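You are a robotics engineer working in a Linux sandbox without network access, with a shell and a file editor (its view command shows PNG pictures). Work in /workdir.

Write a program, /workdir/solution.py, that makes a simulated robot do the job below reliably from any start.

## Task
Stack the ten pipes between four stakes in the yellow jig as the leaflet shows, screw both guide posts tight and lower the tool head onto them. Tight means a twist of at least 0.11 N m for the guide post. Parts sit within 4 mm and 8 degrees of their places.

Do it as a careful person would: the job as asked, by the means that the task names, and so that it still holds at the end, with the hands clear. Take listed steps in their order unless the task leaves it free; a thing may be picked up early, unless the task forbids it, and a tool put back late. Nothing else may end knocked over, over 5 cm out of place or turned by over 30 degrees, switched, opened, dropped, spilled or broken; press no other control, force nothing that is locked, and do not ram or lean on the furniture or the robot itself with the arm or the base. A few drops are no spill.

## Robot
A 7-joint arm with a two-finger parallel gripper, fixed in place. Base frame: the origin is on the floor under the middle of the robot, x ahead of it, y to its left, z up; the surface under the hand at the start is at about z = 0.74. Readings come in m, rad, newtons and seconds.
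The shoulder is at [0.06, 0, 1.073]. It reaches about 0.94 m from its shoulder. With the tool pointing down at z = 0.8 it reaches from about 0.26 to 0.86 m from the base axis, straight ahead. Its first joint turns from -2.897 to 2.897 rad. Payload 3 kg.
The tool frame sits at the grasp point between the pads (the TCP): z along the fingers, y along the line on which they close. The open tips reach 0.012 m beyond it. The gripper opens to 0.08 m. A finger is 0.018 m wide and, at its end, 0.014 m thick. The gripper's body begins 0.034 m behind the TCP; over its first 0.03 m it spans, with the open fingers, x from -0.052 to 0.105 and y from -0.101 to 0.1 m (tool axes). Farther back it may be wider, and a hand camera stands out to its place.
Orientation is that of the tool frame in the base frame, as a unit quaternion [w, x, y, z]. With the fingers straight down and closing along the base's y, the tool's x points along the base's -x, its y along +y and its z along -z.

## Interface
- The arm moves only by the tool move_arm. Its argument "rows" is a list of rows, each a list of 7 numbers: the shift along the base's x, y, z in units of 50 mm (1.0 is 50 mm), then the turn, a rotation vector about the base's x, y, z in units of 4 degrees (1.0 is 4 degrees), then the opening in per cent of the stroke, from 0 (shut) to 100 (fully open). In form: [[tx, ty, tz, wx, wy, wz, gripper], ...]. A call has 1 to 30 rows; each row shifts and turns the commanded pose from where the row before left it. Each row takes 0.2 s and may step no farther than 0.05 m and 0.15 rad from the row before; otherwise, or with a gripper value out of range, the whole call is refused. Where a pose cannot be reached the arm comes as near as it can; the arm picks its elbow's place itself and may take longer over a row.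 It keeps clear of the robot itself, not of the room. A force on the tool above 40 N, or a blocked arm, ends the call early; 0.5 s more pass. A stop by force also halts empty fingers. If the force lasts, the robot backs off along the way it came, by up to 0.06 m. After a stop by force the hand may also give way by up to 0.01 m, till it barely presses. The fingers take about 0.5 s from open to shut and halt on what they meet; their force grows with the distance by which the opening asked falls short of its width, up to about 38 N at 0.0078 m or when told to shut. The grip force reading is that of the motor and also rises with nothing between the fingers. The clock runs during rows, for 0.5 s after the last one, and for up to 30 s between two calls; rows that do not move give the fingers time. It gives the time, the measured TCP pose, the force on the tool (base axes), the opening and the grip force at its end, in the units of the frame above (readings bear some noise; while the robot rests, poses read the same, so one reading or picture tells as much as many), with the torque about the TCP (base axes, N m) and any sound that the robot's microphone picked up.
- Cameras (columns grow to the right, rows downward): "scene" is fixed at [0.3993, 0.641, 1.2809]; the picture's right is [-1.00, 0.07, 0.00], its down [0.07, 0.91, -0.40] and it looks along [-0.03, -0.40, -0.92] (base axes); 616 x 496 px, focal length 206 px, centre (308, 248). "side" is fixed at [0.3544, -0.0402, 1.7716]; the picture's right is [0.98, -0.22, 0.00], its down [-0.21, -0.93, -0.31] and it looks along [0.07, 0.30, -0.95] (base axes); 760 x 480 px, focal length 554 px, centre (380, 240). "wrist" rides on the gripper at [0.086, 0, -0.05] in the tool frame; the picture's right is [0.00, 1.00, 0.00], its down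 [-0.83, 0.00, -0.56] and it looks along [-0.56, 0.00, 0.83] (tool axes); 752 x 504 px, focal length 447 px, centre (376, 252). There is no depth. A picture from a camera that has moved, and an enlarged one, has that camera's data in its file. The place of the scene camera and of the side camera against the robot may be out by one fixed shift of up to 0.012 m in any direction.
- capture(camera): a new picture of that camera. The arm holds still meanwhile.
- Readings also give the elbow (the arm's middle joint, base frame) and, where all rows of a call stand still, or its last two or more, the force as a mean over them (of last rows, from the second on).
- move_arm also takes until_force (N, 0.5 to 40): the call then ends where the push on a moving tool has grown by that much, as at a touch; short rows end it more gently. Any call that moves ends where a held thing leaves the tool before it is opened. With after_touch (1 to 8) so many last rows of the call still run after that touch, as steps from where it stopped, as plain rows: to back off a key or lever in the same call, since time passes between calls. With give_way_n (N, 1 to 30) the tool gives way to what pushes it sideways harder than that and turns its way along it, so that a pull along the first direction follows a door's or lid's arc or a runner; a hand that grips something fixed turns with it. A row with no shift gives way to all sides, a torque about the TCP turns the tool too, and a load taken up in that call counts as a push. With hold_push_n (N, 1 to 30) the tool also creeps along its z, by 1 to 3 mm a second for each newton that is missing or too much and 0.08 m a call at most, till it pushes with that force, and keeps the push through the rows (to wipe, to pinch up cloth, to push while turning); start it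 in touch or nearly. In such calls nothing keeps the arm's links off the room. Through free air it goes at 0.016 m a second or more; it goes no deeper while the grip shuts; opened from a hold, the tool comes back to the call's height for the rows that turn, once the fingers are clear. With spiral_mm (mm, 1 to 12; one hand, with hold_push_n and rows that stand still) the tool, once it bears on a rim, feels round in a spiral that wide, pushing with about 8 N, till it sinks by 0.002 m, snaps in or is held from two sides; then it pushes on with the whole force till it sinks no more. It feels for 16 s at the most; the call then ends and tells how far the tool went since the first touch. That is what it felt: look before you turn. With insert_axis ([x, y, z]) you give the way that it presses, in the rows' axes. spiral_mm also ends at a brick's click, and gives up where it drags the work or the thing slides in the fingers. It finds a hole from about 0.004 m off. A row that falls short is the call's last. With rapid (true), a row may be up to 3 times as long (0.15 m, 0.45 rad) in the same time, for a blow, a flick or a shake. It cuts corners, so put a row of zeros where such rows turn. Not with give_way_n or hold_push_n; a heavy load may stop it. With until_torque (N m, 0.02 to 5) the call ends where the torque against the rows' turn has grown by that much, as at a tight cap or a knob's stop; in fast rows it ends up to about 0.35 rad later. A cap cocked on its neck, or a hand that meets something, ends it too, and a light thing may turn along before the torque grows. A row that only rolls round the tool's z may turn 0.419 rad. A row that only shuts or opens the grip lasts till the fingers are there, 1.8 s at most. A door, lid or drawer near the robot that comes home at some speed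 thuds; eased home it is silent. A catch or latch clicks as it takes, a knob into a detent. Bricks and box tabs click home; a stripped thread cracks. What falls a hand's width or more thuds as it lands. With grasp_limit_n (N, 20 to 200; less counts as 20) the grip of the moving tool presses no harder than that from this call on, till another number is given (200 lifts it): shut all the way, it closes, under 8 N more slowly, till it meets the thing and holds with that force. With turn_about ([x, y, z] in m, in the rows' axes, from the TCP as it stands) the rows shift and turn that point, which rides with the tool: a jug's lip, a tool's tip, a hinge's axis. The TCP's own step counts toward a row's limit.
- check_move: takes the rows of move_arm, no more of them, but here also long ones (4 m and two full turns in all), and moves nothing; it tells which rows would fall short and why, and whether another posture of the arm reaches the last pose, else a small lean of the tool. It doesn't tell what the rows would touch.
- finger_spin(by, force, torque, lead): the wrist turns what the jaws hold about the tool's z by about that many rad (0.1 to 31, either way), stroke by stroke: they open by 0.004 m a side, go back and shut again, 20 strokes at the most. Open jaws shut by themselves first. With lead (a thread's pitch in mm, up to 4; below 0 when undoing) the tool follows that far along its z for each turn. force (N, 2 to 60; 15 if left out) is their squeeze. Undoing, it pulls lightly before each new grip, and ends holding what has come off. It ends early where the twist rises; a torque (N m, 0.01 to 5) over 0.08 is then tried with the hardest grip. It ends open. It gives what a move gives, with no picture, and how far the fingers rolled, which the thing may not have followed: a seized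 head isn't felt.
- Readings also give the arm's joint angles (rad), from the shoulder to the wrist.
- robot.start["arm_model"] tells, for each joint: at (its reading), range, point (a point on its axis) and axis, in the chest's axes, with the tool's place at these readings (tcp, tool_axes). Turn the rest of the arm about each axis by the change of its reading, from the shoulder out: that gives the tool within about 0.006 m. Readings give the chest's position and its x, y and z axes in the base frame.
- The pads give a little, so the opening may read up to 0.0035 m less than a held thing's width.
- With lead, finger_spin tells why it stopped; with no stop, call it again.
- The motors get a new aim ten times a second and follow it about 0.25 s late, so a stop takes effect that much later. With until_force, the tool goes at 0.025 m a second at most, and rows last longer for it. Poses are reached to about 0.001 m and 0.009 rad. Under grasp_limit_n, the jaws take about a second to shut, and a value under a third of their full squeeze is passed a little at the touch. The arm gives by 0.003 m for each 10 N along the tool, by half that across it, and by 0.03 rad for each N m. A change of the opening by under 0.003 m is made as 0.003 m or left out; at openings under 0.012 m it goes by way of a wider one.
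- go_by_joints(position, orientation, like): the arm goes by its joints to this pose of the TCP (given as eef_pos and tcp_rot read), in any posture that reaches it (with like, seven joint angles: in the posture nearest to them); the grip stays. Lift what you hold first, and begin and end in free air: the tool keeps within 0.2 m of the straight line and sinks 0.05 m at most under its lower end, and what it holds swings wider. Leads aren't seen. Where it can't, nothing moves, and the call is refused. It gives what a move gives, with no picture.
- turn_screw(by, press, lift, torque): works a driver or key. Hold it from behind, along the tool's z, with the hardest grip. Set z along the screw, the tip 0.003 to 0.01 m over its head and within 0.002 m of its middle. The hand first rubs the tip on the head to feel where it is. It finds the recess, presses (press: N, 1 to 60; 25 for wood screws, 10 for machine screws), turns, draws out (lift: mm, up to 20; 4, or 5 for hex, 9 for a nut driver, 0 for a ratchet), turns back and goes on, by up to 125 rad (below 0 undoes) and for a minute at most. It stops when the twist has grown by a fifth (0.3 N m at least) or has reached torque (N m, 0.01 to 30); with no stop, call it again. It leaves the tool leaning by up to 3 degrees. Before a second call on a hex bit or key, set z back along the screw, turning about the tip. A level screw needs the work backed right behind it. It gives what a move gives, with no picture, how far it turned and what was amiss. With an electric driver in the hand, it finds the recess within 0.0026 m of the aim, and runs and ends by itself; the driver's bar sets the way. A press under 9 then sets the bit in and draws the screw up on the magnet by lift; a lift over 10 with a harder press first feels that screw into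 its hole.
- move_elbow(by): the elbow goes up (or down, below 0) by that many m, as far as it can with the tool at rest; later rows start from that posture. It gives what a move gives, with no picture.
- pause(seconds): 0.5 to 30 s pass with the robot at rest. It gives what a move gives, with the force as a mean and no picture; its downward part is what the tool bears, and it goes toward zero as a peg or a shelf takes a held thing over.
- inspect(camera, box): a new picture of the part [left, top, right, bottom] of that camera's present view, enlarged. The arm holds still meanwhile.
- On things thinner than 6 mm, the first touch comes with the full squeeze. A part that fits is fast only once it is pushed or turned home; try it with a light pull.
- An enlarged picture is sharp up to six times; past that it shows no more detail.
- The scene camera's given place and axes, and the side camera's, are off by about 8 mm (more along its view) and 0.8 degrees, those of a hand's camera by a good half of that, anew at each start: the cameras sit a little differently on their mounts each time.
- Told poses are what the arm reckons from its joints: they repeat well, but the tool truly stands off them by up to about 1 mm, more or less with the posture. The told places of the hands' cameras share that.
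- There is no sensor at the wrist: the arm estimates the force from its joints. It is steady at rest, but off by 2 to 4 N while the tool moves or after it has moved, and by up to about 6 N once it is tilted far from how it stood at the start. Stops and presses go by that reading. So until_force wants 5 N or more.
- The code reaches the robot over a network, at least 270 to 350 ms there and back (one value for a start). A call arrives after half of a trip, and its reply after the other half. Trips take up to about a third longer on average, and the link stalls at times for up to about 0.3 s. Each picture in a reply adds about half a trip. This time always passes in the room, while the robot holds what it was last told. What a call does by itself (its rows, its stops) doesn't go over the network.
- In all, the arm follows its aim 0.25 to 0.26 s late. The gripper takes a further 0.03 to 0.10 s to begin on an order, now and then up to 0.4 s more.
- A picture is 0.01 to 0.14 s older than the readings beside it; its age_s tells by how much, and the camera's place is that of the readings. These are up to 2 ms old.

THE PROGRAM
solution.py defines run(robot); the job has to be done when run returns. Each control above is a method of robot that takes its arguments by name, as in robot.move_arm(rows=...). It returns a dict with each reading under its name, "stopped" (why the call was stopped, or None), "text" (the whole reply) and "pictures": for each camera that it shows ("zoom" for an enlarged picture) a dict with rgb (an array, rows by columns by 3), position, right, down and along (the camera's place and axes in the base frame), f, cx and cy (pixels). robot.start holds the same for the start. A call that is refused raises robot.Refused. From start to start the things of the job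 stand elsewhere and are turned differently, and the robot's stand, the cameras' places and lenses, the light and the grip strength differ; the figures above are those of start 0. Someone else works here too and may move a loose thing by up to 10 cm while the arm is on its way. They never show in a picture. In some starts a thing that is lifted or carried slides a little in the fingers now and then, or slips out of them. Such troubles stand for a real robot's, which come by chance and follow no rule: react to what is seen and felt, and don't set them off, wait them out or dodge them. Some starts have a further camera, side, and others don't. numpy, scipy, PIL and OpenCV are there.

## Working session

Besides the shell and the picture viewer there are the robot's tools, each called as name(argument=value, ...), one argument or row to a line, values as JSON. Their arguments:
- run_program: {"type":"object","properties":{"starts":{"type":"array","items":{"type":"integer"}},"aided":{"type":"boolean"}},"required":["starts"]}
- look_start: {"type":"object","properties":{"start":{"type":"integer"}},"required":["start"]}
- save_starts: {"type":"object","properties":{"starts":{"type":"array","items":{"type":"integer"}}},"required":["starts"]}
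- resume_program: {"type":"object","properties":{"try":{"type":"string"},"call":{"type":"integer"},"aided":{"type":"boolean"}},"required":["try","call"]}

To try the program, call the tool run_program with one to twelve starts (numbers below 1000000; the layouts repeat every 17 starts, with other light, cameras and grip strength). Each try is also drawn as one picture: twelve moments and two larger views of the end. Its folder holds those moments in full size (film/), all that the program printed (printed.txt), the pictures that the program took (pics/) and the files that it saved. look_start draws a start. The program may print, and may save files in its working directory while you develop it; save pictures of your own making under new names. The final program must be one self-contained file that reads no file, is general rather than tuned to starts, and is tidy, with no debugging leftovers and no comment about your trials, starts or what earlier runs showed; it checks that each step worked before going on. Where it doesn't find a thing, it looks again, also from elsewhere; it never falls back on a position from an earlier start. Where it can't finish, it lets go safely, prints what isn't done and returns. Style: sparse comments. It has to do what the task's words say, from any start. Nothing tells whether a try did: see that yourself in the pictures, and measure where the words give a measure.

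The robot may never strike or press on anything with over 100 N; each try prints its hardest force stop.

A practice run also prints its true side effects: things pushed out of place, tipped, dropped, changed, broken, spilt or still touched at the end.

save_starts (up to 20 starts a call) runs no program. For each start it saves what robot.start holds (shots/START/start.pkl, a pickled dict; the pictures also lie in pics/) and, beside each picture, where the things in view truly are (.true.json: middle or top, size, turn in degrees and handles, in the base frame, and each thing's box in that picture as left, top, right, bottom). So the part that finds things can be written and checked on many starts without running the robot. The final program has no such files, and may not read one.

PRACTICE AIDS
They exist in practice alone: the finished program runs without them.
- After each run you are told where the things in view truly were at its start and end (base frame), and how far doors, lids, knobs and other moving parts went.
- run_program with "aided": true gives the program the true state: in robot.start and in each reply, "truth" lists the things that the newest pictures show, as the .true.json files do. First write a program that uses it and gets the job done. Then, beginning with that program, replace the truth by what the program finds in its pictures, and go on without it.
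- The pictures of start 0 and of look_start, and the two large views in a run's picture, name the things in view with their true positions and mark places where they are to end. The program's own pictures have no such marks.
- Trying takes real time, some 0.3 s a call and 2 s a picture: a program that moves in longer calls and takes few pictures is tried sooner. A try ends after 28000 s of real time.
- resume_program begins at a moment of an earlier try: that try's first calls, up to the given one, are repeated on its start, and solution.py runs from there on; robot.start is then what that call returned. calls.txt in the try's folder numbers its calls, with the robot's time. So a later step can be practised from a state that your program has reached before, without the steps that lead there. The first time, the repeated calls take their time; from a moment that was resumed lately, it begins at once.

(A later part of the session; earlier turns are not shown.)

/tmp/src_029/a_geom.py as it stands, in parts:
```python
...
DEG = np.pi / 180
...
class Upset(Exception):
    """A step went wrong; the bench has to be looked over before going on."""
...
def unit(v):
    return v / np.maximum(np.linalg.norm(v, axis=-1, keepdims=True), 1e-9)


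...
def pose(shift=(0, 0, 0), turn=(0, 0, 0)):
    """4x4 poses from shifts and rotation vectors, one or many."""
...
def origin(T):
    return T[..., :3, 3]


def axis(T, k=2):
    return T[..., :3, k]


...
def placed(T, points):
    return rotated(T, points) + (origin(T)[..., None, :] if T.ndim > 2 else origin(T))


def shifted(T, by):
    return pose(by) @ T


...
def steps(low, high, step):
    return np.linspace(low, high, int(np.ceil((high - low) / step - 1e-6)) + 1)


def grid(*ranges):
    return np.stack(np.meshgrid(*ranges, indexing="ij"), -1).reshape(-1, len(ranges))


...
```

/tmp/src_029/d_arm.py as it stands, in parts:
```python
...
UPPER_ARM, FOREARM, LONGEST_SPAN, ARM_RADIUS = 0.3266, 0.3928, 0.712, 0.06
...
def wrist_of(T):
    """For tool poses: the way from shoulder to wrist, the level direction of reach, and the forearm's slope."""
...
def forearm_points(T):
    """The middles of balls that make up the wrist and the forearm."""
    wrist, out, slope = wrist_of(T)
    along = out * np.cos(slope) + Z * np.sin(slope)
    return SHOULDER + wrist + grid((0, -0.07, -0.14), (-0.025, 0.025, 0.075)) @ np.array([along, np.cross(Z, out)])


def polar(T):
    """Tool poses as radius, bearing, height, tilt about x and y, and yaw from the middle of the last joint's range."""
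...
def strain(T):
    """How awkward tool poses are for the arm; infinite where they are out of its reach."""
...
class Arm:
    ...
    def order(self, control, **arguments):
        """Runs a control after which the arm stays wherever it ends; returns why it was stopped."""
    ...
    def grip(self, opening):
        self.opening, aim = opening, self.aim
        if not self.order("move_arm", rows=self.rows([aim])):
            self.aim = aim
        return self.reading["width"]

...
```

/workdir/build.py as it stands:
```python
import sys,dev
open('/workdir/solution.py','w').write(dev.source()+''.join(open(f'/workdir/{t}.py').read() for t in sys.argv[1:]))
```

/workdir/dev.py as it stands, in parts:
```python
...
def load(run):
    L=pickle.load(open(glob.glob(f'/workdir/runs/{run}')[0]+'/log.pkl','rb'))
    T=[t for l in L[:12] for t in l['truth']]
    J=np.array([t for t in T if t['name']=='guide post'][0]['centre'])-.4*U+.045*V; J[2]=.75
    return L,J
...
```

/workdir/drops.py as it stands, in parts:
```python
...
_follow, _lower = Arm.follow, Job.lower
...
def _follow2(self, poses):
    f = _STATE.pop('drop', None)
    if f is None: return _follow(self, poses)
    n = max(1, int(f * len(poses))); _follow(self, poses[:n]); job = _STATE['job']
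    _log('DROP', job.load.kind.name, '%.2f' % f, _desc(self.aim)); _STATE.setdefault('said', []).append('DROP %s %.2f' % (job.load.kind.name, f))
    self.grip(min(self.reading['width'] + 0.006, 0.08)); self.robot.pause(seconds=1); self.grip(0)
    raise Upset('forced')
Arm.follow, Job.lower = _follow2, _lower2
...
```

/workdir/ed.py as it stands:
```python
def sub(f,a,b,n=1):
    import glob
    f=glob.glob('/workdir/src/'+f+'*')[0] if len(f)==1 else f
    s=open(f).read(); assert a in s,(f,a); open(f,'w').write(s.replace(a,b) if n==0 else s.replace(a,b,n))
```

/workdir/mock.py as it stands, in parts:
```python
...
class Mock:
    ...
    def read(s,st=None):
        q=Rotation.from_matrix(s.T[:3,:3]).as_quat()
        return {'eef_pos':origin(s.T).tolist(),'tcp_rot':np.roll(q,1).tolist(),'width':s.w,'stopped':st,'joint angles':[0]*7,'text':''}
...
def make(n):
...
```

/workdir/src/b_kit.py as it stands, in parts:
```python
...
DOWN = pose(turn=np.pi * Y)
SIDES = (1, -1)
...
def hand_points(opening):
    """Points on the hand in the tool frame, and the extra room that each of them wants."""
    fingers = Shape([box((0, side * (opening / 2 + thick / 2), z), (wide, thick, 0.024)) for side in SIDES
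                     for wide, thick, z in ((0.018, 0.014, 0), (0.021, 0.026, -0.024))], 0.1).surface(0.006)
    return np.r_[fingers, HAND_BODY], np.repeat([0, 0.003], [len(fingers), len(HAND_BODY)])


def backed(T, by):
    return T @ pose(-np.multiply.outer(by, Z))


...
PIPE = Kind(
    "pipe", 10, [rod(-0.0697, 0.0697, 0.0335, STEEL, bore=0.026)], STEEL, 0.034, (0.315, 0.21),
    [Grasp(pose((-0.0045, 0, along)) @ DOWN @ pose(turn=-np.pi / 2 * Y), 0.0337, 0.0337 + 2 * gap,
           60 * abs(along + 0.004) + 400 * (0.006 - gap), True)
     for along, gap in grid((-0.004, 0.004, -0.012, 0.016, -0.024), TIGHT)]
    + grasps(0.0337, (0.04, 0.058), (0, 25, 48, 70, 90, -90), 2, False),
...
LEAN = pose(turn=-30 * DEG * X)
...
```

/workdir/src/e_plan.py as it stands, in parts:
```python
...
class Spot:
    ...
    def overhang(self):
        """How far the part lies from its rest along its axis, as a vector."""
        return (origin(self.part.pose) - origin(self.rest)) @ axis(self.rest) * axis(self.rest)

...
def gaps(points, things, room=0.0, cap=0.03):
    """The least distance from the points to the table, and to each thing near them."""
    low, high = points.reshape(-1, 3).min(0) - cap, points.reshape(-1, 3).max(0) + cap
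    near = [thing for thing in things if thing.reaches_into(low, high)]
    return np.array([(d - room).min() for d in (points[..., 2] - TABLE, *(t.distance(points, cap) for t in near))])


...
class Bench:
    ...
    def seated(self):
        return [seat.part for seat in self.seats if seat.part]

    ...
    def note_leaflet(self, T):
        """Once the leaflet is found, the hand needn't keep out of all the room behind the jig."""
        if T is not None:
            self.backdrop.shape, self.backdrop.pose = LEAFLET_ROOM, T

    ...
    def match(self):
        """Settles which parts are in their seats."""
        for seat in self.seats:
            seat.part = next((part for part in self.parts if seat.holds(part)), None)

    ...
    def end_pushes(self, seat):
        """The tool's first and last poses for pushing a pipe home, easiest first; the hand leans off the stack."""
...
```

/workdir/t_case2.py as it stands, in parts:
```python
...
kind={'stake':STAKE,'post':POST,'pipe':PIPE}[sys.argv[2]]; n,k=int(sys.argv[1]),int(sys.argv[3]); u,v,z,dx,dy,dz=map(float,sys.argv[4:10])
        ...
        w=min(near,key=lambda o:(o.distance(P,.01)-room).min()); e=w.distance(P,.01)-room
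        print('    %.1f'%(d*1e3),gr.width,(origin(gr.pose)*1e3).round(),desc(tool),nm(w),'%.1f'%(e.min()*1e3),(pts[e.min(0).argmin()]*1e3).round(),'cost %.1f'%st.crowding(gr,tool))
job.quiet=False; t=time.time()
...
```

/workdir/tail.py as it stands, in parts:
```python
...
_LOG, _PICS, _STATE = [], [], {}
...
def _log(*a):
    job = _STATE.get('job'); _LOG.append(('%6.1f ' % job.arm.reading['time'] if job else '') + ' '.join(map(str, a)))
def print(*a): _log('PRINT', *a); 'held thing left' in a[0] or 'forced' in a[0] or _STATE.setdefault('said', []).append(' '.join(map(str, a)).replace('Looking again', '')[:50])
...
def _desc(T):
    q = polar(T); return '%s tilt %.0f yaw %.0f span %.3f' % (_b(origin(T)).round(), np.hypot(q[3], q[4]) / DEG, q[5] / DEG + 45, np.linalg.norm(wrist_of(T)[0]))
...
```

```bash
cd /workdir && cat mock.py && cat dev.py && cat > t_push2.py <<'E'
from mock import *
for n in (0,3,7):
    job=make(n); b=job.bench
    for s in b.seats:
        p=[p for p in b.parts if p.kind is s.kind and p not in b.seated()][0]; p.pose=s.rest; b.match()
    b.note_leaflet(b.frame@pose((0,.21,0))@LEAN)
    print('layout',n,origin(b.frame))
    for k in (4,8,9,11):
        seat=b.seats[k]; seat.part.pose=shifted(seat.rest,.008*V)
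        out,(hand,room)=seat.overhang(),hand_points(0)
        rim = pose(origin(seat.rest) + PIPE.shape.high[2] * unit(out) + 0.007 * Z, np.arctan2(out[1], out[0]) * Z)
        lean, spin = grid((0, 22, 32, 42, 52), (0, 180)).T
        homes = rim @ pose(turn=np.outer(lean, DEG * Y)) @ pose((0.009, 0, 0.012), np.outer(spin, DEG * Z)) @ DOWN
        others = b.fixtures + [o.body for o in b.seats if o.part and o is not seat]
        for l,sp,home,c in zip(lean,spin,homes,strain(homes)):
            start = shifted(home, out + 0.0065 * unit(out))
            passed = placed(np.r_[[home], backed(start, steps(0, 0.06, 0.02))], hand)
            g=[(gaps(passed,[o],room)[1:].min(initial=1),(o.kind.name if o.kind else 'fix%d'%others.index(o))) for o in others]
            print(k,l,sp,'cost %.1f'%c,'span %.3f yaw %.0f'%(np.linalg.norm(wrist_of(home)[0]),polar(home)[5]/DEG),['%s %.1f'%(n_,1000*a) for a,n_ in g if a<.0005],'arm %.3f'%gaps(forearm_points(start), others, ARM_RADIUS, 0.1).min())
        seat.part.pose=seat.rest
E
timeout 200 python t_push2.py | head -90
```

```text
from dev import *
import warnings
exec(source())
class Refused(Exception): pass
class Mock:
    Refused=Refused
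    def __init__(s):
        s.T=pose((.293,.4576,1.1))@DOWN; s.w=.08; s.start=s.read(); s.n=0; s.job=None; s.trace=[]
    def read(s,st=None):
        q=Rotation.from_matrix(s.T[:3,:3]).as_quat()
        return {'eef_pos':origin(s.T).tolist(),'tcp_rot':np.roll(q,1).tolist(),'width':s.w,'stopped':st,'joint angles':[0]*7,'text':''}
    def check_move(s,rows):
        assert len(rows)<=30; return {'text':'every row is in reach'}
    def move_arm(s,rows,**k):
        assert 1<=len(rows)<=30,len(rows)
        for r in rows:
            r=np.array(r); assert np.linalg.norm(r[:3])<=1 and np.linalg.norm(r[3:6])*4*DEG<=.15,r
            s.T=shifted(turned(s.T,r[3:6]*4*DEG),r[:3]*.05); s.w=r[6]*.0008 or s.held; s.n+=1; s.trace.append(s.T)
        return s.read()
    def finger_spin(s,**k): return s.read('the twist at the wrist rose to the torque asked for')
def desc(T):
    q=polar(T); return 'tilt %2.0f yaw %4.0f span %.3f'%(np.hypot(q[3],q[4])/DEG,q[5]/DEG+45,np.linalg.norm(wrist_of(T)[0]))
class MJob(Job):
    quiet=False
    def confirm(s,part,sigma): pass
    def sight_stack(s): pass
    def sight_along(s,seat,pipe): s.travel(seat.hand_above(-0.1*Z+0.03*X)); pipe.pose=seat.rest; s.sighted.add(pipe)
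    def survey(s,*a):
        if getattr(s,'nudged',None): s.bench.parts.append(s.nudged); s.nudged=None
        s.bench.match()
    def nudge(s,part): s.cur=part; return super().nudge(part)
    def push(s,start,end,force):
        s.arm.robot.held=0; super().push(start,end,force); p=s.nudged=s.cur; d=origin(end)-origin(start); p.pose=shifted(p.pose,d*(1-.004/np.linalg.norm(d))); s.hops.append(('__',0))
        Fi=np.linalg.inv(s.bench.frame)
        if not s.quiet: print('nudge',(placed(Fi,origin(start))*1000).round(),desc(start),(rotated(Fi,d)*1000).round(),'t%.1f'%(time.time()-s.t0))
    def aim_at(s,spot,goal): return goal@np.linalg.inv(s.in_hand)
    def lower(s,spot,goal):
        s.travel(shifted(goal @ np.linalg.inv(s.in_hand), (spot.depth + 0.018) * Z)); s.arm.move(s.aim_at(spot,goal)); return True
    def carry(s,part,hold):
        s.arm.robot.held=hold.grasp.width; Fi=np.linalg.inv(s.bench.frame); n=s.arm.robot.n; t=time.time()-s.t0
        super().carry(part,hold); s.t0=time.time()
        s.hops.append((part.kind.name,hold.spot in s.bench.seats))
        if not s.quiet: print(part.kind.name[:5],(placed(Fi,origin(hold.start))*1000).round(),desc(hold.start@hold.grasp.pose),'->',(placed(Fi,origin(hold.goal))*1000).round(),desc(hold.goal@hold.grasp.pose),'g',(origin(hold.grasp.pose)*1000).round(),'rows',s.arm.robot.n-n,'zmax %.2f'%max(T[2,3] for T in s.arm.robot.trace[n+8:]),'t%.1f'%t)
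LEAF=[(10,201,-1.4),(-25,197,-2),(115,196,1.1),(11,250,-11.4),(27,205,.4),(30,190,-3.8),(38,216,-9),(42,223,9.7),(-55,271,-1.5),(58,237,-4.3),(138,278,5),(-37,193,7.4),(-13,264,5),(8,247,-9.1),(29,217,5.2),(58,222,-8.4),(-43,244,5)]
def make(n):
    import json
    T=[t for c in('scene','side','wrist') for f in glob.glob(f'/workdir/shots/{n}/pics/*{c}.true.json') for t in (lambda d:d['things'] if isinstance(d,dict) else d)(json.load(open(f)))]
    J=np.array([t for t in T if t['name']=='guide post'][0]['centre'])-.4*U+.045*V; J[2]=.75
    r=Mock(); job=MJob(r); b=job.bench=Bench(Thing(JIG,pose(J,-45*DEG*Z))); job.t0=time.time(); job.hops=[]
    for u in(-.2624,.2624):
        for k in range(-2,3): b.parts.append(Thing(PIPE.shape,b.frame@pose((u,k*.064,.0315),np.pi/2*Y),PIPE))
    for v in(-.0825,-.0275,.0275,.0825): b.parts.append(Thing(STAKE.shape,pose(b.point(-.4,v,.0435)),STAKE))
    for v in(-.045,.045): b.parts.append(Thing(POST.shape,pose(b.point(.4,v,.1425)),POST))
    h=[t for t in T if 'head' in t['name']][0]
    b.parts.append(Thing(HEAD.shape,pose([*h['centre'][:2],.805],(h['yaw']+90)*DEG*Z),HEAD))
    u,v,yaw=LEAF[int(n)]; b.note_leaflet(b.frame@pose((u/1e3,v/1e3,0),yaw*DEG*Z)@LEAN)
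    b.note_holders(); job.set_up=lambda:0; return job
if __name__=='__main__':
    for n in sys.argv[1:]:
        job=make(n); print('layout',n,origin(job.bench.frame)); job.quiet=len(sys.argv)>3
        try: job.work()
        except Trouble as e: print('TROUBLE',e)
        print(len(job.hops),job.arm.robot.n*.2)
import pickle,glob,sys,time,numpy as np,cv2
np.set_printoptions(precision=4,suppress=True,linewidth=170)
def source(parts=None):
    return '\n\n'.join(open(f).read() for f in sorted(glob.glob('/workdir/src/*.py')) if parts is None or f.split('/')[-1][0] in parts)
U=np.array([1,-1,0])/2**.5; V=np.array([1,1,0])/2**.5
def load(run):
    L=pickle.load(open(glob.glob(f'/workdir/runs/{run}')[0]+'/log.pkl','rb'))
    T=[t for l in L[:12] for t in l['truth']]
    J=np.array([t for t in T if t['name']=='guide post'][0]['centre'])-.4*U+.045*V; J[2]=.75
    return L,J
def draw(view,things,k=2,crop=None,hid=None):
    im=cv2.resize(np.ascontiguousarray(view.rgb[...,::-1]),None,fx=k,fy=k,interpolation=cv2.INTER_CUBIC)
    for t in things:
        P,_,w,_,_=t.shape.outline(t.pose,view.pose[:3,3]); P=P[w>0]
        if hid and len(P): P=P[~hid(P,view.pose[:3,3],things)]
        for p in view.pixels(P):
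            if abs(p).max()<3000: cv2.circle(im,tuple(np.round(((p+.5)*k-.5)*16).astype(int).tolist()),14,(0,255,0),-1,cv2.LINE_AA,4)
    if crop: im=im[int(crop[1]*k):int(crop[3]*k),int(crop[0]*k):int(crop[2]*k)]
    return im
def sheet(ims,cols,out='/workdir/v/a.png',scale=1):
    h=max(i.shape[0] for i in ims);w=max(i.shape[1] for i in ims)
    ims=[np.pad(i,((0,h-i.shape[0]),(0,w-i.shape[1]),(0,0))) for i in ims]
    ims+=[ims[0]*0]*(-len(ims)%cols)
    S=np.vstack([np.hstack(ims[i:i+cols]) for i in range(0,len(ims),cols)])
    cv2.imwrite(out,cv2.resize(S,None,fx=scale,fy=scale,interpolation=cv2.INTER_AREA) if scale!=1 else S)
layout 0 [0.477  0.3217 0.74  ]
4 0 0 cost 0.0 span 0.529 yaw -33 ['pipe -1.5', 'pipe -14.7', 'pipe -14.9', 'pipe -14.8', 'tool head -6.2'] arm -0.027
4 0 180 cost 0.3 span 0.529 yaw 147 ['pipe -1.5', 'pipe -14.7', 'pipe -14.9', 'pipe -14.8'] arm -0.027
4 22 0 cost 0.2 span 0.614 yaw -33 ['pipe -3.3', 'pipe -0.4'] arm 0.024
4 22 180 cost 0.5 span 0.614 yaw 147 ['fix2 -15.5', 'pipe -0.4'] arm 0.024
4 32 0 cost 0.5 span 0.653 yaw -33 ['fix2 -4.3', 'pipe -0.2'] arm 0.028
4 32 180 cost 0.8 span 0.653 yaw 147 ['fix2 -32.4'] arm 0.028
4 42 0 cost 0.9 span 0.693 yaw -33 ['fix2 -27.9'] arm 0.008
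4 42 180 cost 1.2 span 0.693 yaw 147 ['fix2 -43.7', 'fix3 -17.8'] arm 0.008
4 52 0 cost inf span 0.730 yaw -33 ['fix2 -55.8', 'fix3 -28.2'] arm -0.003
4 52 180 cost inf span 0.730 yaw 147 ['fix2 -55.8', 'fix3 -39.8'] arm -0.003
8 0 0 cost 0.0 span 0.523 yaw -35 ['pipe -1.5', 'pipe -14.7', 'tool head -18.6'] arm 0.001
8 0 180 cost 0.3 span 0.523 yaw 145 ['pipe -1.5', 'pipe -14.7', 'tool head -1.3'] arm 0.001
8 22 0 cost 0.2 span 0.609 yaw -35 ['pipe -3.3', 'tool head -9.3'] arm 0.040
8 22 180 cost 0.5 span 0.609 yaw 145 ['fix2 -12.1'] arm 0.040
8 32 0 cost 0.5 span 0.649 yaw -35 ['pipe -0.2', 'tool head -7.1'] arm 0.040
8 32 180 cost 0.8 span 0.649 yaw 145 ['fix2 -32.4'] arm 0.040
8 42 0 cost 0.9 span 0.688 yaw -35 ['fix2 -15.2'] arm 0.032
8 42 180 cost 1.2 span 0.688 yaw 145 ['fix2 -43.7', 'fix3 -4.0'] arm 0.032
8 52 0 cost inf span 0.725 yaw -35 ['fix2 -40.5', 'fix3 -14.4'] arm 0.006
8 52 180 cost inf span 0.725 yaw 145 ['fix2 -49.0', 'fix3 -26.0'] arm 0.006
9 0 0 cost 0.0 span 0.518 yaw -39 ['pipe -1.5', 'pipe -1.5', 'pipe -14.5', 'tool head -14.3'] arm 0.001
9 0 180 cost 0.3 span 0.518 yaw 141 ['pipe -1.5', 'pipe -1.5', 'pipe -14.5', 'tool head -1.3'] arm 0.001
9 22 0 cost 0.2 span 0.604 yaw -39 ['pipe -6.2', 'tool head -16.2'] arm 0.040
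9 22 180 cost 0.5 span 0.604 yaw 141 ['fix2 -12.1', 'pipe -0.4'] arm 0.040
9 32 0 cost 0.5 span 0.644 yaw -39 ['pipe -1.4', 'tool head -7.1'] arm 0.040
9 32 180 cost 0.8 span 0.644 yaw 141 ['fix2 -32.4'] arm 0.040
9 42 0 cost 0.8 span 0.684 yaw -39 ['fix2 -15.2'] arm 0.036
9 42 180 cost 1.1 span 0.684 yaw 141 ['fix2 -43.7', 'fix3 -4.0'] arm 0.036
9 52 0 cost inf span 0.721 yaw -39 ['fix2 -40.5', 'fix3 -14.4'] arm 0.006
9 52 180 cost inf span 0.721 yaw 141 ['fix2 -49.0', 'fix3 -26.0'] arm 0.006
11 0 0 cost 0.0 span 0.519 yaw -37 ['pipe -1.5', 'tool head -22.6'] arm 0.028
11 0 180 cost 0.3 span 0.519 yaw 143 ['pipe -1.5', 'tool head 0.0'] arm 0.028
11 22 0 cost 0.2 span 0.606 yaw -37 ['tool head -16.7'] arm 0.040
11 22 180 cost 0.5 span 0.606 yaw 143 ['fix2 -4.6'] arm 0.040
11 32 0 cost 0.5 span 0.646 yaw -37 ['tool head -8.8'] arm 0.040
11 32 180 cost 0.8 span 0.646 yaw 143 ['fix2 -22.8'] arm 0.040
11 42 0 cost 0.8 span 0.685 yaw -37 ['fix2 -3.8'] arm 0.040
11 42 180 cost 1.1 span 0.685 yaw 143 ['fix2 -43.0'] arm 0.040
11 52 0 cost inf span 0.721 yaw -37 ['fix2 -25.2', 'fix3 -0.6'] arm 0.024
11 52 180 cost inf span 0.721 yaw 143 ['fix2 -49.0', 'fix3 -12.2'] arm 0.024
layout 3 [0.548  0.3927 0.74  ]
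4 0 0 cost 0.0 span 0.627 yaw -35 ['pipe -1.5', 'pipe -14.7', 'pipe -14.9', 'pipe -14.8', 'tool head -6.2'] arm -0.027
4 0 180 cost 0.3 span 0.627 yaw 145 ['pipe -1.5', 'pipe -14.7', 'pipe -14.9', 'pipe -14.8'] arm -0.027
4 22 0 cost inf span 0.712 yaw -35 ['pipe -3.3', 'pipe -0.4'] arm -0.009
4 22 180 cost inf span 0.712 yaw 145 ['fix2 -15.5', 'pipe -0.4'] arm -0.009
4 32 0 cost inf span 0.752 yaw -35 ['fix2 -4.3', 'pipe -0.2'] arm -0.010
4 32 180 cost inf span 0.752 yaw 145 ['fix2 -32.4'] arm -0.010
4 42 0 cost inf span 0.792 yaw -35 ['fix2 -27.9'] arm -0.017
4 42 180 cost inf span 0.792 yaw 145 ['fix2 -43.7', 'fix3 -17.8'] arm -0.017
4 52 0 cost inf span 0.829 yaw -35 ['fix2 -55.8', 'fix3 -28.2'] arm -0.003
4 52 180 cost inf span 0.829 yaw 145 ['fix2 -55.8', 'fix3 -39.8'] arm -0.003
8 0 0 cost 0.0 span 0.622 yaw -36 ['pipe -1.5', 'pipe -14.7', 'tool head -18.7'] arm 0.001
8 0 180 cost 0.3 span 0.622 yaw 144 ['pipe -1.5', 'pipe -14.7', 'tool head -1.3'] arm 0.001
8 22 0 cost 0.7 span 0.708 yaw -36 ['pipe -3.3', 'tool head -9.3'] arm 0.016
8 22 180 cost 1.0 span 0.708 yaw 144 ['fix2 -12.1'] arm 0.016
8 32 0 cost inf span 0.748 yaw -36 ['pipe -0.2', 'tool head -7.1'] arm 0.013
8 32 180 cost inf span 0.748 yaw 144 ['fix2 -32.4'] arm 0.013
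8 42 0 cost inf span 0.787 yaw -36 ['fix2 -15.2'] arm 0.004
8 42 180 cost inf span 0.787 yaw 144 ['fix2 -43.7', 'fix3 -4.0'] arm 0.004
8 52 0 cost inf span 0.824 yaw -36 ['fix2 -40.5', 'fix3 -14.4'] arm 0.006
8 52 180 cost inf span 0.824 yaw 144 ['fix2 -49.0', 'fix3 -26.0'] arm 0.006
9 0 0 cost 0.0 span 0.617 yaw -40 ['pipe -1.5', 'pipe -1.5', 'pipe -14.5', 'tool head -14.3'] arm 0.001
9 0 180 cost 0.3 span 0.617 yaw 140 ['pipe -1.5', 'pipe -1.5', 'pipe -14.5', 'tool head -1.3'] arm 0.001
9 22 0 cost 0.6 span 0.704 yaw -40 ['pipe -6.2', 'tool head -16.2'] arm 0.019
9 22 180 cost 0.9 span 0.704 yaw 140 ['fix2 -12.1', 'pipe -0.4'] arm 0.019
9 32 0 cost inf span 0.744 yaw -40 ['pipe -1.4', 'tool head -7.1'] arm 0.013
9 32 180 cost inf span 0.744 yaw 140 ['fix2 -32.4'] arm 0.013
9 42 0 cost inf span 0.784 yaw -40 ['fix2 -15.2'] arm 0.004
9 42 180 cost inf span 0.784 yaw 140 ['fix2 -43.7', 'fix3 -4.0'] arm 0.004
9 52 0 cost inf span 0.820 yaw -40 ['fix2 -40.5', 'fix3 -14.4'] arm 0.005
9 52 180 cost inf span 0.820 yaw 140 ['fix2 -49.0', 'fix3 -26.0'] arm 0.005
11 0 0 cost 0.0 span 0.619 yaw -38 ['pipe -1.5', 'tool head -22.6'] arm 0.028
11 0 180 cost 0.3 span 0.619 yaw 142 ['pipe -1.5', 'tool head 0.0'] arm 0.028
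11 22 0 cost 0.6 span 0.706 yaw -38 ['tool head -16.7'] arm 0.040
11 22 180 cost 0.9 span 0.706 yaw 142 ['fix2 -4.6'] arm 0.040
11 32 0 cost inf span 0.746 yaw -38 ['tool head -8.8'] arm 0.036
11 32 180 cost inf span 0.746 yaw 142 ['fix2 -22.8'] arm 0.036
11 42 0 cost inf span 0.785 yaw -38 ['fix2 -3.8'] arm 0.026
11 42 180 cost inf span 0.785 yaw 142 ['fix2 -43.0'] arm 0.026
11 52 0 cost inf span 0.821 yaw -38 ['fix2 -25.2', 'fix3 -0.6'] arm 0.023
11 52 180 cost inf span 0.821 yaw 142 ['fix2 -49.0', 'fix3 -12.2'] arm 0.023
layout 7 [0.513  0.4277 0.74  ]
4 0 0 cost 0.0 span 0.620 yaw -39 ['pipe -1.5', 'pipe -14.7', 'pipe -14.9', 'pipe -14.8', 'tool head -6.2'] arm -0.027
4 0 180 cost 0.3 span 0.620 yaw 141 ['pipe -1.5', 'pipe -14.7', 'pipe -14.9', 'pipe -14.8'] arm -0.027
4 22 0 cost 0.6 span 0.706 yaw -39 ['pipe -3.3', 'pipe -0.4'] arm -0.009
4 22 180 cost 0.9 span 0.706 yaw 141 ['fix2 -15.5', 'pipe -0.4'] arm -0.009
4 32 0 cost inf span 0.746 yaw -39 ['fix2 -4.3', 'pipe -0.2'] arm -0.009
4 32 180 cost inf span 0.746 yaw 141 ['fix2 -32.4'] arm -0.009
4 42 0 cost inf span 0.786 yaw -39 ['fix2 -27.9'] arm -0.018Exception ignored on flushing sys.stdout:
BrokenPipeError: [Errno 32] Broken pipe
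```

```bash
cd /workdir && python - <<'E'
import json,glob,numpy as np
U=np.array([1,-1,0])/2**.5; V=np.array([1,1,0])/2**.5
for n in range(17):
    T=[t for c in('scene','side','wrist') for f in glob.glob(f'/workdir/shots/{n}/pics/*{c}.true.json') for t in (lambda d:d['things'] if isinstance(d,dict) else d)(json.load(open(f)))]
    J=np.array([t for t in T if t['name']=='guide post'][0]['centre'])-.4*U+.045*V
    o={}
    for t in T:
        if not any(k in t['name'] for k in('pipe','stake','post','head')):
            c=np.array(t['centre'])-J; o[t['name']]=(round(c@U*1000),round(c@V*1000),round(t['centre'][2]*1000-740),[round(1000*s) for s in t.get('size',[])])
    print(n,o)
E
```

```text
0 {}
1 {}
2 {}
3 {}
4 {}
5 {}
6 {}
7 {}
8 {}
9 {}
10 {}
11 {}
12 {}
13 {}
14 {}
15 {}
16 {}
```

View /workdir/start0/pics/000_side.png

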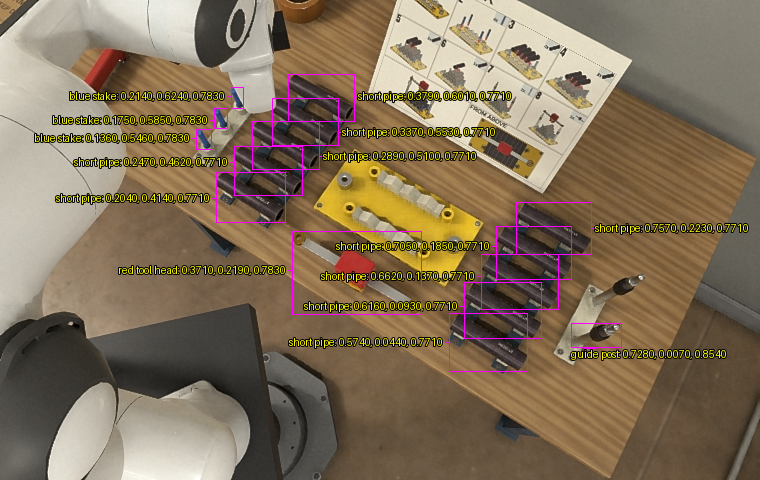

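```bash
cd /workdir && cat > /tmp/e7.py <<'E'
from ed import sub
sub('e','''        lean, spin = grid((0, 22, 32, 42, 52), (0, 180)).T
        homes = rim @ pose(turn=np.outer(lean, DEG * Y)) @ pose((0.009, 0, 0.012), np.outer(spin, DEG * Z)) @ DOWN
''','''        leans = np.r_[grid([0], (0, 9, 15, 21, 27, 34, 42), (0, 180)), grid((22, -22, 32, -32), [0], (90, -90))] * DEG
        tips = np.outer(np.where(leans[:, 0], 0.0145, 0.0095), X) + 0.012 * Z
        homes = rim @ pose(turn=leans * (1, 1, 0)) @ pose(tips, leans * Z) @ DOWN
''')
sub('e','''            if (gaps(passed, others, room).min() > 0.0005
                    and gaps(forearm_points(start), others, ARM_RADIUS, 0.1).min() > 0.005):''','''            if (gaps(passed, others, room).min() > -0.0015
                    and gaps(forearm_points(start), others, ARM_RADIUS, 0.1).min() > 0.003):''')
E
PYTHONPATH=/workdir python /tmp/e7.py; cat > t_push.py <<'E'
from mock import *
upto=int(sys.argv[1])
for n in range(17):
    job=make(n); b=job.bench
    for s in b.seats[:upto]:
        p=[p for p in b.parts if p.kind is s.kind and p not in b.seated()][0]; p.pose=s.rest; b.match()
    out=''
    for side in (-1,1):
        for s in b.seats[4:min(14,upto)]:
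            s.part.pose=shifted(s.rest,side*.008*V); r=next(b.end_pushes(s),None); s.part.pose=s.rest
            out+='%4s'%('-' if r is None else '%.0f'%(np.hypot(*polar(r[1])[3:5])/DEG)+'s'*int(abs(axis(r[1],1)@V)>.7))
        out+=' |'
    print('%2d'%n,'%.2f'%np.linalg.norm(origin(b.frame)[:2]),out)
E
timeout 250 python t_push.py 16;  timeout 250 python t_push.py 12
```

```text
 0 0.58   21  42  42  21  21  21  21   0   0   0 |  27   -   -  27  27  34  27   0   0   0 |
 1 0.67   21  42  42  21  21  21  21   0   0   0 |   -   -   -   -   -   -   -   0   0   0 |
 2 0.57   21  42  42  21  21  21  21   0   0   0 |  27   -   -  27  27  34  27   0   0   0 |
 3 0.67   21  42  42  21  21  21  21   0   0   0 |   -   -   -   -   -   -   -   0   0   0 |
 4 0.62   21  42  42  21  21  21  21   0   0   0 |  27   -   -  27  27  34  27   0   0   0 |
 5 0.67   21  42  42  21  21  21  21   0   0   0 |   -   -   -   -   -   -   -   0   0   0 |
 6 0.62   21  42  42  21  21  21  21   0   0   0 |  27   -   -  27  27  34  27   0   0   0 |
 7 0.67   21  42  42  21  21  21  21   0   0   0 |   -   -   -   -   -   -   -   0   0   0 |
 8 0.62   21  42  42  21  21  21  21   0   0   0 |  27   -   -  27  27  34  27   0   0   0 |
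 9 0.67   21  42  42  21  21  21  21   0   0   0 |   -   -   -   -   -   -   -   0   0   0 |
10 0.62   21  42  42  21  21  21  21   0   0   0 |  27   -   -  27  27  34  27   0   0   0 |
11 0.66   21  42  42  21  21  21  21   0   0   0 |   -   -   -   -   -   -   -   0   0   0 |
12 0.72   21  42  42  21  21  21  21   0   0   0 |   -   -   -   -   -   -   -   0   0   0 |
13 0.66   21  42  42  21  21  21  21   0   0   0 |   -   -   -   -   -   -   -   0   0   0 |
14 0.67   21  42  42  21  21  21  21   0   0   0 |   -   -   -   -   -   -   -   0   0   0 |
15 0.62   21  42  42  21  21  21  21   0   0   0 |  27   -   -  27  27  34  27   0   0   0 |
16 0.62   21  42  42  21  21  21  21   0   0   0 |  27   -   -  27  27  34  27   0   0   0 |
 0 0.58  22s  21  21 22s   0   0   0   0 | 22s   -  27  21   0   0   0   0 |
 1 0.67   21  21  21  21   0   0   0   0 | 22s   -   - 22s   0   0   0   0 |
 2 0.57  22s  21  21 22s   0   0   0   0 | 22s   -  27 22s   0   0   0   0 |
 3 0.67   21  21  21  21   0   0   0   0 | 22s   -   - 22s   0   0   0   0 |
 4 0.62  22s  21  21 22s   0   0   0   0 | 22s   -  27  21   0   0   0   0 |
 5 0.67   21  21  21  21   0   0   0   0 | 22s   -   - 22s   0   0   0   0 |
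 6 0.62  22s  21  21 22s   0   0   0   0 | 22s   -  27  21   0   0   0   0 |
 7 0.67   21  21  21  21   0   0   0   0 | 22s   -   - 22s   0   0   0   0 |
 8 0.62  22s  21  21 22s   0   0   0   0 | 22s   -  27 22s   0   0   0   0 |
 9 0.67   21  21  21  21   0   0   0   0 | 22s   -   - 22s   0   0   0   0 |
10 0.62  22s  21  21 22s   0   0   0   0 | 22s   -  27 22s   0   0   0   0 |
11 0.66   21  21  21 22s   0   0   0   0 | 22s   -   - 22s   0   0   0   0 |
12 0.72   21  21  21  21   0   0   0   0 | 22s   -   - 22s   0   0   0   0 |
13 0.66   21  21  21 22s   0   0   0   0 | 22s   -   - 22s   0   0   0   0 |
14 0.67   21  21  21  21   0   0   0   0 | 22s   -   - 22s   0   0   0   0 |
15 0.62  22s  21  21 22s   0   0   0   0 | 22s   -  27 22s   0   0   0   0 |
16 0.62  22s  21  21 22s   0   0   0   0 | 22s   -  27  21   0   0   0   0 |
```

```bash
cd /workdir && cat > /tmp/e8.py <<'E'
from ed import sub
sub('e','''        leans = np.r_[grid([0], (0, 9, 15, 21, 27, 34, 42), (0, 180)), grid((22, -22, 32, -32), [0], (90, -90))] * DEG
        tips = np.outer(np.where(leans[:, 0], 0.0145, 0.0095), X) + 0.012 * Z
        homes = rim @ pose(turn=leans * (1, 1, 0)) @ pose(tips, leans * Z) @ DOWN
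''','''        ways = np.r_[grid([0.0095], [0], (0, 21, 27, 34, 42), (0, 180)), grid([0.0145], (0.01, -0.01), [0], (90, -90))]
        homes = rim @ pose(turn=ways[:, 2:3] * DEG * Y) @ pose(ways[:, :3] * (1, 1, 0) + 0.012 * Z, ways[:, 3:] * DEG * Z)
        homes = homes @ DOWN
''')
E
PYTHONPATH=/workdir python /tmp/e8.py; timeout 250 python t_push.py 16 | head -8; cat > t_push2.py <<'E'
from mock import *
for n in (1,):
    job=make(n); b=job.bench
    for s in b.seats[:16]:
        p=[p for p in b.parts if p.kind is s.kind and p not in b.seated()][0]; p.pose=s.rest; b.match()
    for k in (4,8,9,10):
        seat=b.seats[k]; seat.part.pose=shifted(seat.rest,.008*V)
        out,(hand,room)=seat.overhang(),hand_points(0)
        rim = pose(origin(seat.rest) + PIPE.shape.high[2] * unit(out) + 0.007 * Z, np.arctan2(out[1], out[0]) * Z)
        ways = np.r_[grid([0.0095], [0], (15, 21), (0, 180)), grid([0.0145], (0.01, -0.01), [0], (90, -90))]
        homes = rim @ pose(turn=ways[:, 2:3] * DEG * Y) @ pose(ways[:, :3] * (1, 1, 0) + 0.012 * Z, ways[:, 3:] * DEG * Z) @DOWN
        others = b.fixtures + [o.body for o in b.seats if o.part and o is not seat]
        for w,home,c in zip(ways,homes,strain(homes)):
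            start = shifted(home, out + 0.0065 * unit(out))
            passed = placed(np.r_[[home], backed(start, steps(0, 0.06, 0.02))], hand)
            g=[(gaps(passed,[o],room)[1:].min(initial=1),(o.kind.name if o.kind else 'fix%d'%others.index(o))) for o in others]
            print(k,w,'cost %.1f'%c,'span %.3f yaw %.0f'%(np.linalg.norm(wrist_of(home)[0]),polar(home)[5]/DEG),['%s %.1f'%(n_,1000*a) for a,n_ in g if a<.0005],'arm %.3f'%gaps(forearm_points(start), others, ARM_RADIUS, 0.1).min())
        seat.part.pose=seat.rest
E
timeout 100 python t_push2.py
```

```text
 0 0.58   21  42  42  21  21  21  21   0   0   0 |  27   -   -  27  27  34  27   0   0   0 |
 1 0.67   21  42  42  21  21  21  21   0   0   0 |   -   -   -   -   -   -   -   0   0   0 |
 2 0.57   21  42  42  21  21  21  21  0s  0s  0s |  27   -   -  27  27  34  27  0s  0s  0s |
 3 0.67   21  42  42  21  21  21  21   0   0   0 |   -   -   -   -   -   -   -   0   0   0 |
 4 0.62   21  42  42  21  21  21  21   0   0   0 |  27   -   -  27  27  34  27   0   0   0 |
 5 0.67   21  42  42  21  21  21  21   0  0s   0 |   -   -   -   -   -   -   -   0  0s   0 |
 6 0.62   21  42  42  21  21  21  21   0  0s   0 |  27   -   -  27  27  34  27   0  0s   0 |
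 7 0.67   21  42  42  21  21  21  21   0  0s   0 |   -   -   -   -   -   -   -   0  0s   0 |
4 [ 0.0095  0.     15.      0.    ] cost 0.1 span 0.685 yaw -35 ['pipe -3.6', 'pipe -2.2', 'pipe -8.2'] arm 0.040
4 [  0.0095   0.      15.     180.    ] cost 0.4 span 0.685 yaw 145 ['fix2 -1.0', 'pipe -2.2', 'pipe -2.2', 'pipe -8.2'] arm 0.040
4 [ 0.0095  0.     21.      0.    ] cost 0.7 span 0.709 yaw -35 ['pipe -3.4', 'pipe -1.1'] arm 0.036
4 [  0.0095   0.      21.     180.    ] cost 1.0 span 0.709 yaw 145 ['fix2 -13.9', 'pipe -1.1'] arm 0.036
4 [ 0.0145  0.01    0.     90.    ] cost 0.0 span 0.631 yaw 54 ['pipe -11.5', 'pipe -11.7', 'pipe -6.5'] arm 0.022
4 [  0.0145   0.01     0.     -90.    ] cost 0.2 span 0.631 yaw -126 ['pipe -11.5', 'pipe -13.5', 'pipe -13.5', 'pipe -13.5'] arm 0.022
4 [ 0.0145 -0.01    0.     90.    ] cost 0.0 span 0.634 yaw 56 ['pipe -5.6', 'pipe -3.3'] arm 0.010
4 [  0.0145  -0.01     0.     -90.    ] cost 0.2 span 0.634 yaw -124 ['pipe -13.5', 'pipe -13.5', 'pipe -13.5'] arm 0.010
8 [ 0.0095  0.     15.      0.    ] cost 0.1 span 0.681 yaw -36 ['pipe -3.6'] arm 0.040
8 [  0.0095   0.      15.     180.    ] cost 0.4 span 0.681 yaw 144 ['pipe -2.2'] arm 0.040
8 [ 0.0095  0.     21.      0.    ] cost 0.6 span 0.705 yaw -36 ['pipe -3.4'] arm 0.040
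8 [  0.0095   0.      21.     180.    ] cost 0.9 span 0.705 yaw 144 ['fix2 -10.7'] arm 0.040
8 [ 0.0145  0.01    0.     90.    ] cost 0.0 span 0.626 yaw 53 ['pipe -11.5', 'pipe -11.7'] arm 0.040
8 [  0.0145   0.01     0.     -90.    ] cost 0.2 span 0.626 yaw -127 ['pipe -11.5', 'pipe -13.5'] arm 0.040
8 [ 0.0145 -0.01    0.     90.    ] cost 0.0 span 0.629 yaw 54 ['pipe -5.6'] arm 0.040
8 [  0.0145  -0.01     0.     -90.    ] cost 0.2 span 0.629 yaw -126 ['pipe -13.5'] arm 0.040
9 [ 0.0095  0.     15.      0.    ] cost 0.1 span 0.676 yaw -40 ['pipe -9.8'] arm 0.040
9 [  0.0095   0.      15.     180.    ] cost 0.4 span 0.676 yaw 140 ['pipe -3.3'] arm 0.040
9 [ 0.0095  0.     21.      0.    ] cost 0.5 span 0.701 yaw -40 ['pipe -6.5'] arm 0.040
9 [  0.0095   0.      21.     180.    ] cost 0.8 span 0.701 yaw 140 ['fix2 -10.7', 'pipe -0.6'] arm 0.040
9 [ 0.0145  0.01    0.     90.    ] cost 0.0 span 0.622 yaw 50 ['pipe -11.5', 'pipe -16.3'] arm 0.027
9 [  0.0145   0.01     0.     -90.    ] cost 0.3 span 0.622 yaw -130 ['pipe -11.5', 'pipe -16.3'] arm 0.027
9 [ 0.0145 -0.01    0.     90.    ] cost 0.0 span 0.624 yaw 51 ['pipe -11.5', 'pipe -16.3'] arm 0.035
9 [  0.0145  -0.01     0.     -90.    ] cost 0.3 span 0.624 yaw -129 ['pipe -11.5', 'pipe -16.3'] arm 0.035
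10 [ 0.0095  0.     15.      0.    ] cost 0.1 span 0.674 yaw -43 ['pipe -3.6'] arm 0.040
10 [  0.0095   0.      15.     180.    ] cost 0.4 span 0.674 yaw 137 ['pipe -2.2'] arm 0.040
10 [ 0.0095  0.     21.      0.    ] cost 0.4 span 0.698 yaw -43 ['pipe -3.4'] arm 0.040
10 [  0.0095   0.      21.     180.    ] cost 0.7 span 0.698 yaw 137 ['fix2 -10.7'] arm 0.040
10 [ 0.0145  0.01    0.     90.    ] cost 0.0 span 0.620 yaw 47 ['pipe -13.5'] arm 0.021
10 [  0.0145   0.01     0.     -90.    ] cost 0.3 span 0.620 yaw -133 ['pipe -5.6'] arm 0.021
10 [ 0.0145 -0.01    0.     90.    ] cost 0.0 span 0.621 yaw 48 ['pipe -11.5', 'pipe -13.5'] arm 0.023
10 [  0.0145  -0.01     0.     -90.    ] cost 0.3 span 0.621 yaw -132 ['pipe -11.5', 'pipe -11.7'] arm 0.023
```

```bash
cd /workdir && cat > /tmp/e9.py <<'E'
from ed import sub
sub('e','''        ways = np.r_[grid([0.0095], [0], (0, 21, 27, 34, 42), (0, 180)), grid([0.0145], (0.01, -0.01), [0], (90, -90))]
        homes = rim @ pose(turn=ways[:, 2:3] * DEG * Y) @ pose(ways[:, :3] * (1, 1, 0) + 0.012 * Z, ways[:, 3:] * DEG * Z)
        homes = homes @ DOWN
        others = self.fixtures + [other.body for other in self.seats if other.part and other is not seat]
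        costs = strain(homes)
''','''        others = [self.jig, self.backdrop, *(other.body for other in self.seats if other.part and other is not seat)]
        homes = rim @ AT_RIM
        costs = strain(homes)
''')
sub('e','''Hold = namedtuple(''','''AT_RIM = np.array([pose(turn=lean * Y) @ pose((0.0095, 0, 0.012), spin * Z) @ DOWN
                   for lean, spin in grid((0, 21, 27, 34, 42), (0, 180)) * DEG]
                  + [pose(turn=-side * 12 * DEG * X) @ pose((0.0145, side * 0.008, 0.012), -side * np.pi / 2 * Z) @ DOWN
                     for side in SIDES])
Hold = namedtuple(''')
E
PYTHONPATH=/workdir python /tmp/e9.py; timeout 250 python t_push.py 16;timeout 250 python t_push.py 17 | head -3; timeout 250 python t_push.py 8 | head -4;
```

```text
 0 0.58   21  42  42  21 12s  21 12s   0   0   0 |  27   -   -  27 12s  21 12s   0   0   0 |
 1 0.67   21  42  42  21 12s  21  21   0   0   0 |  21   -   -  21 12s  21 12s   0   0   0 |
 2 0.57   21  42  42  21 12s  21 12s   0   0   0 |  27   -   -  27 12s  21  27   0   0   0 |
 3 0.67   21  42  42  21 12s  21  21   0   0   0 |  21   -   -  21 12s  21 12s   0   0   0 |
 4 0.62   21  42  42  21 12s  21  21   0   0   0 |  27   -   -  27 12s  21 12s   0   0   0 |
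 5 0.67   21  42  42  21 12s  21  21   0   0   0 |  21   -   -  21 12s  21 12s   0   0   0 |
 6 0.62   21  42  42  21 12s  21  21   0   0   0 |  27   -   -  27 12s  21 12s   0   0   0 |
 7 0.67   21  42  42  21 12s  21  21   0   0   0 |  21   -   -  21 12s  21 12s   0   0   0 |
 8 0.62   21  42  42  21 12s  21  21   0   0   0 |  27   -   -  27 12s  21  27   0   0   0 |
 9 0.67   21  42  42  21 12s  21  21   0   0   0 |  21   -   -  21 12s  21 12s   0   0   0 |
10 0.62   21  42  42  21 12s  21  21   0   0   0 |  27   -   -  27 12s  21  27   0   0   0 |
11 0.66   21  42  42  21 12s  21  21   0   0   0 |  21   -   -  21 12s  21 12s   0   0   0 |
12 0.72   21  42  42  21 12s  21  21   0   0   0 |   -   -   -   - 12s   - 12s   0   0   0 |
13 0.66   21  42  42  21 12s  21  21   0   0   0 |  21   -   -  21 12s  21 12s   0   0   0 |
14 0.67   21  42  42  21 12s  21  21   0   0   0 |  21   -   -  21 12s  21 12s   0   0   0 |
15 0.62   21  42  42  21 12s  21  21   0   0   0 |  27   -   -  27 12s  21  27   0   0   0 |
16 0.62   21  42  42  21 12s  21  21   0   0   0 |  27   -   -  27 12s  21 12s   0   0   0 |
 0 0.58   21  42  42  21  21  21  21   0   0   0 |  27   -   -  27  21  21  21   0   0   0 |
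 1 0.67   21  42  42  21  21  21  21   0   0   0 |   -   -   -   -  21  21  21   0   0   0 |
 2 0.57   21  42  42  21  21  21  21   0   0   0 |  27   -   -  27  21  21  21   0   0   0 |
 0 0.58    0   0   0   0 |   0   0   0   0 |
 1 0.67    0   0   0   0 |   0   0   0   0 |
 2 0.57    0   0   0   0 |   0   0   0   0 |
 3 0.67    0   0   0   0 |   0   0   0   0 |
```

```bash
cd /workdir && python - <<'E'
s=open('drops.py').read()
a=s.index("    n = max(1, int(f * len(poses)))"); b=s.index("    raise Upset('forced')")
s=s[:a]+'''    n = max(1, int(f * len(poses))); a = max(0, n - 10); job = _STATE['job']
    if a: _follow(self, poses[:a])
    rows = self.rows(poses[a:n + 3])
    for r in rows[n - a:]: r[6] = min(100, (self.reading['width'] + 0.008) / 0.0008)
    self.order('move_arm', rows=rows)
    _log('DROP', job.load.kind.name, '%.2f' % f, _desc(self.aim)); _STATE.setdefault('said', []).append('DROP %s %.2f' % (job.load.kind.name, f))
    self.robot.pause(seconds=1); self.grip(0)
'''+s[b:]
open('drops.py','w').write(s)
E
(timeout 280 python t_case2.py 4 post 15 146 -100 15 .55 -.82 -.15 2>&1 | tail -12) & (timeout 500 python mock.py 0 1 3 12 16 2>&1 | tail -12); wait; grep -h "LOST" runs/02[5-9]*/*/printed.txt | cut -c1-200 | head -30; ls runs | tail -5
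```

```text
ok 107 0.024 [10.  0.  0.] tilt 29 yaw   58 span 0.413 2.1
ok 112 0.024 [7. 0. 0.] tilt  9 yaw   58 span 0.430 1.6
ok 113 0.024 [7. 0. 0.] tilt  9 yaw   58 span 0.430 1.6
    2.0 0.024 [7. 0. 0.] tilt  9 yaw   58 span 0.430 tool head 2.2 [ 13.  72. -34.] cost 1.6
    2.0 0.024 [7. 0. 0.] tilt  9 yaw   58 span 0.430 tool head 2.2 [ 13.  72. -34.] cost 1.6
    2.0 0.024 [10.  0.  0.] tilt 29 yaw   58 span 0.413 tool head 2.8 [  4.  72. -34.] cost 1.7
    2.0 0.024 [10.  0.  0.] tilt 29 yaw   58 span 0.413 tool head 2.8 [  4.  72. -34.] cost 1.7
    1.5 0.024 [7. 0. 0.] tilt 17 yaw   60 span 0.476 CRADLE 3.4 [ 13. -82. -34.] cost 1.6
    0.8 0.024 [7. 0. 0.] tilt 29 yaw   58 span 0.414 tool head 0.8 [  4.  72. -34.] cost 4.2
guide [ 146. -100.   15.] tilt  9 yaw   58 span 0.430 -> [-500. -115.   12.] tilt  0 yaw  -43 span 0.552 g [7. 0. 0.] rows 110 zmax 1.10 t6.0
guide [-500. -115.   12.] tilt 35 yaw  139 span 0.524 -> [124.   0. 155.] tilt 55 yaw   64 span 0.477 g [ -8.   0. -36.] rows 126 zmax 1.00 t0.3
True 6.0275843143463135
layout 0 [0.477  0.3217 0.74  ]
17 280.40000000000003
layout 1 [0.548  0.3927 0.74  ]
17 279.40000000000003
layout 3 [0.548  0.3927 0.74  ]
17 279.6
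layout 12 [0.583  0.4277 0.74  ]
18 291.40000000000003
layout 16 [0.477  0.3927 0.74  ]
17 279.40000000000003
029_start409
029_start410
029_start411
029_start412
029_start413grep: runs/02[5-9]*/*/printed.txt: No such file or directory
```

```bash
cd /workdir && python build.py tail drops && python -c "import solution" 2>&1 | tail -2; ls runs/029_start409; grep -h "LOST\|left the tool" runs/02[5-9]*/log.txt | cut -c1-160 | head
```

```text
    _S = int(os.getcwd().split('start')[-1]); _rng = np.random.default_rng(_S)
ValueError: invalid literal for int() with base 10: '/workdir'
calls.txt
film
film.png
log.txt
pics
pics.pkl
printed.txt
solution.py
 817.0    move_arm {} z 0.9389 F [2.1, -0.9, -0.1] Tz 0.11 w 0.0 stopped in row 9: the held thing left the tool ['heard: thud, thud']
 817.0 PRINT Looking again: stopped in row 9: the held thing left the tool; the commanded pose is now the measured one.
 301.6    move_arm {} z 0.8805 F [-0.4, -0.5, 1.1] Tz 0.02 w 0.0 stopped in row 4: the held thing left the tool 
 301.6 PRINT Looking again: stopped in row 4: the held thing left the tool; the commanded pose is now the measured one.
 590.0    move_arm {} z 0.9108 F [-0.7, 1.4, -1.3] Tz -0.01 w 0.0 stopped in row 9: the held thing left the tool ['heard: thud']
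 590.0 PRINT Looking again: stopped in row 9: the held thing left the tool; the commanded pose is now the measured one.
 604.6    move_arm {} z 1.0069 F [-0.5, 1.3, 0.5] Tz 0.09 w 0.0 stopped in row 4: the held thing left the tool 
 604.6 PRINT Looking again: stopped in row 4: the held thing left the tool; the commanded pose is now the measured one.
 857.4    move_arm {} z 0.9414 F [0.0, -0.4, -0.6] Tz 0.13 w 0.0 stopped in row 5: the held thing left the tool 
 857.4 PRINT Looking again: stopped in row 5: the held thing left the tool; the commanded pose is now the measured one.
```

run_program(
  starts=[5001],
  aided=true,
)

```text
start 5001: the program ran to its end; ended at 901 s after 361 calls; force stops 0; side effects: none; picture: runs/030_start5001/film.png
truly, at the start (base frame, m): short pipe middle [0.274, 0.485, 0.771], turned 45.0 degrees; short pipe middle [0.645, 0.114, 0.771], turned 45.0 degrees; short pipe middle [0.318, 0.532, 0.771], turned 45.0 degrees; short pipe middle [0.687, 0.163, 0.771], turned 45.0 degrees; short pipe middle [0.36, 0.581, 0.771], turned 45.0 degrees; short pipe middle [0.732, 0.208, 0.771], turned 45.0 degrees; short pipe middle [0.407, 0.624, 0.771], turned 45.0 degrees; short pipe middle [0.775, 0.255, 0.771], turned 45.0 degrees; short pipe middle [0.45, 0.671, 0.771], turned 45.0 degrees; short pipe middle [0.827, 0.294, 0.771], turned 45.0 degrees; blue stake middle [0.207, 0.617, 0.783], turned -45.0 degrees; blue stake middle [0.246, 0.656, 0.783], turned -45.0 degrees; blue stake middle [0.285, 0.695, 0.783], turned -45.0 degrees; blue stake middle [0.324, 0.734, 0.783], turned -45.0 degrees; red tool head middle [0.447, 0.276, 0.783], turned -40.0 degrees; guide post middle [0.799, 0.078, 0.854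], turned -45.0 degrees
truly, at the end (base frame, m): short pipe middle [0.561, 0.378, 0.791], turned -45.0 degrees; short pipe middle [0.589, 0.351, 0.79], turned -45.0 degrees; short pipe middle [0.506, 0.432, 0.79], turned -45.0 degrees; short pipe middle [0.534, 0.405, 0.79], turned -45.0 degrees; short pipe middle [0.548, 0.392, 0.818], turned -45.0 degrees; short pipe middle [0.576, 0.365, 0.818], turned -45.0 degrees; short pipe middle [0.562, 0.378, 0.845], turned -45.0 degrees; short pipe middle [0.521, 0.42, 0.818], turned -45.0 degrees; short pipe middle [0.548, 0.392, 0.873], turned -45.0 degrees; short pipe middle [0.534, 0.406, 0.845], turned -45.0 degrees; blue stake middle [0.639, 0.365, 0.789], turned -60.0 degrees; blue stake middle [0.521, 0.483, 0.789], turned -45.0 degrees; blue stake middle [0.575, 0.302, 0.789], turned -60.0 degrees; blue stake middle [0.458, 0.419, 0.789], turned -45.0 degrees; red tool head middle [0.548, 0.392, 0.94], turned -45.0 degrees; guide post middle [0.46, 0.48, 0.862], turned 0.0 degrees
['DROP tool head 0.65', 'Done: the stack is built, the posts are tight, the', '10 pipe 1.9 4 stake 0.9 1 head 0.7 1 post 0.5'] [1.4 1.  1.1]
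```

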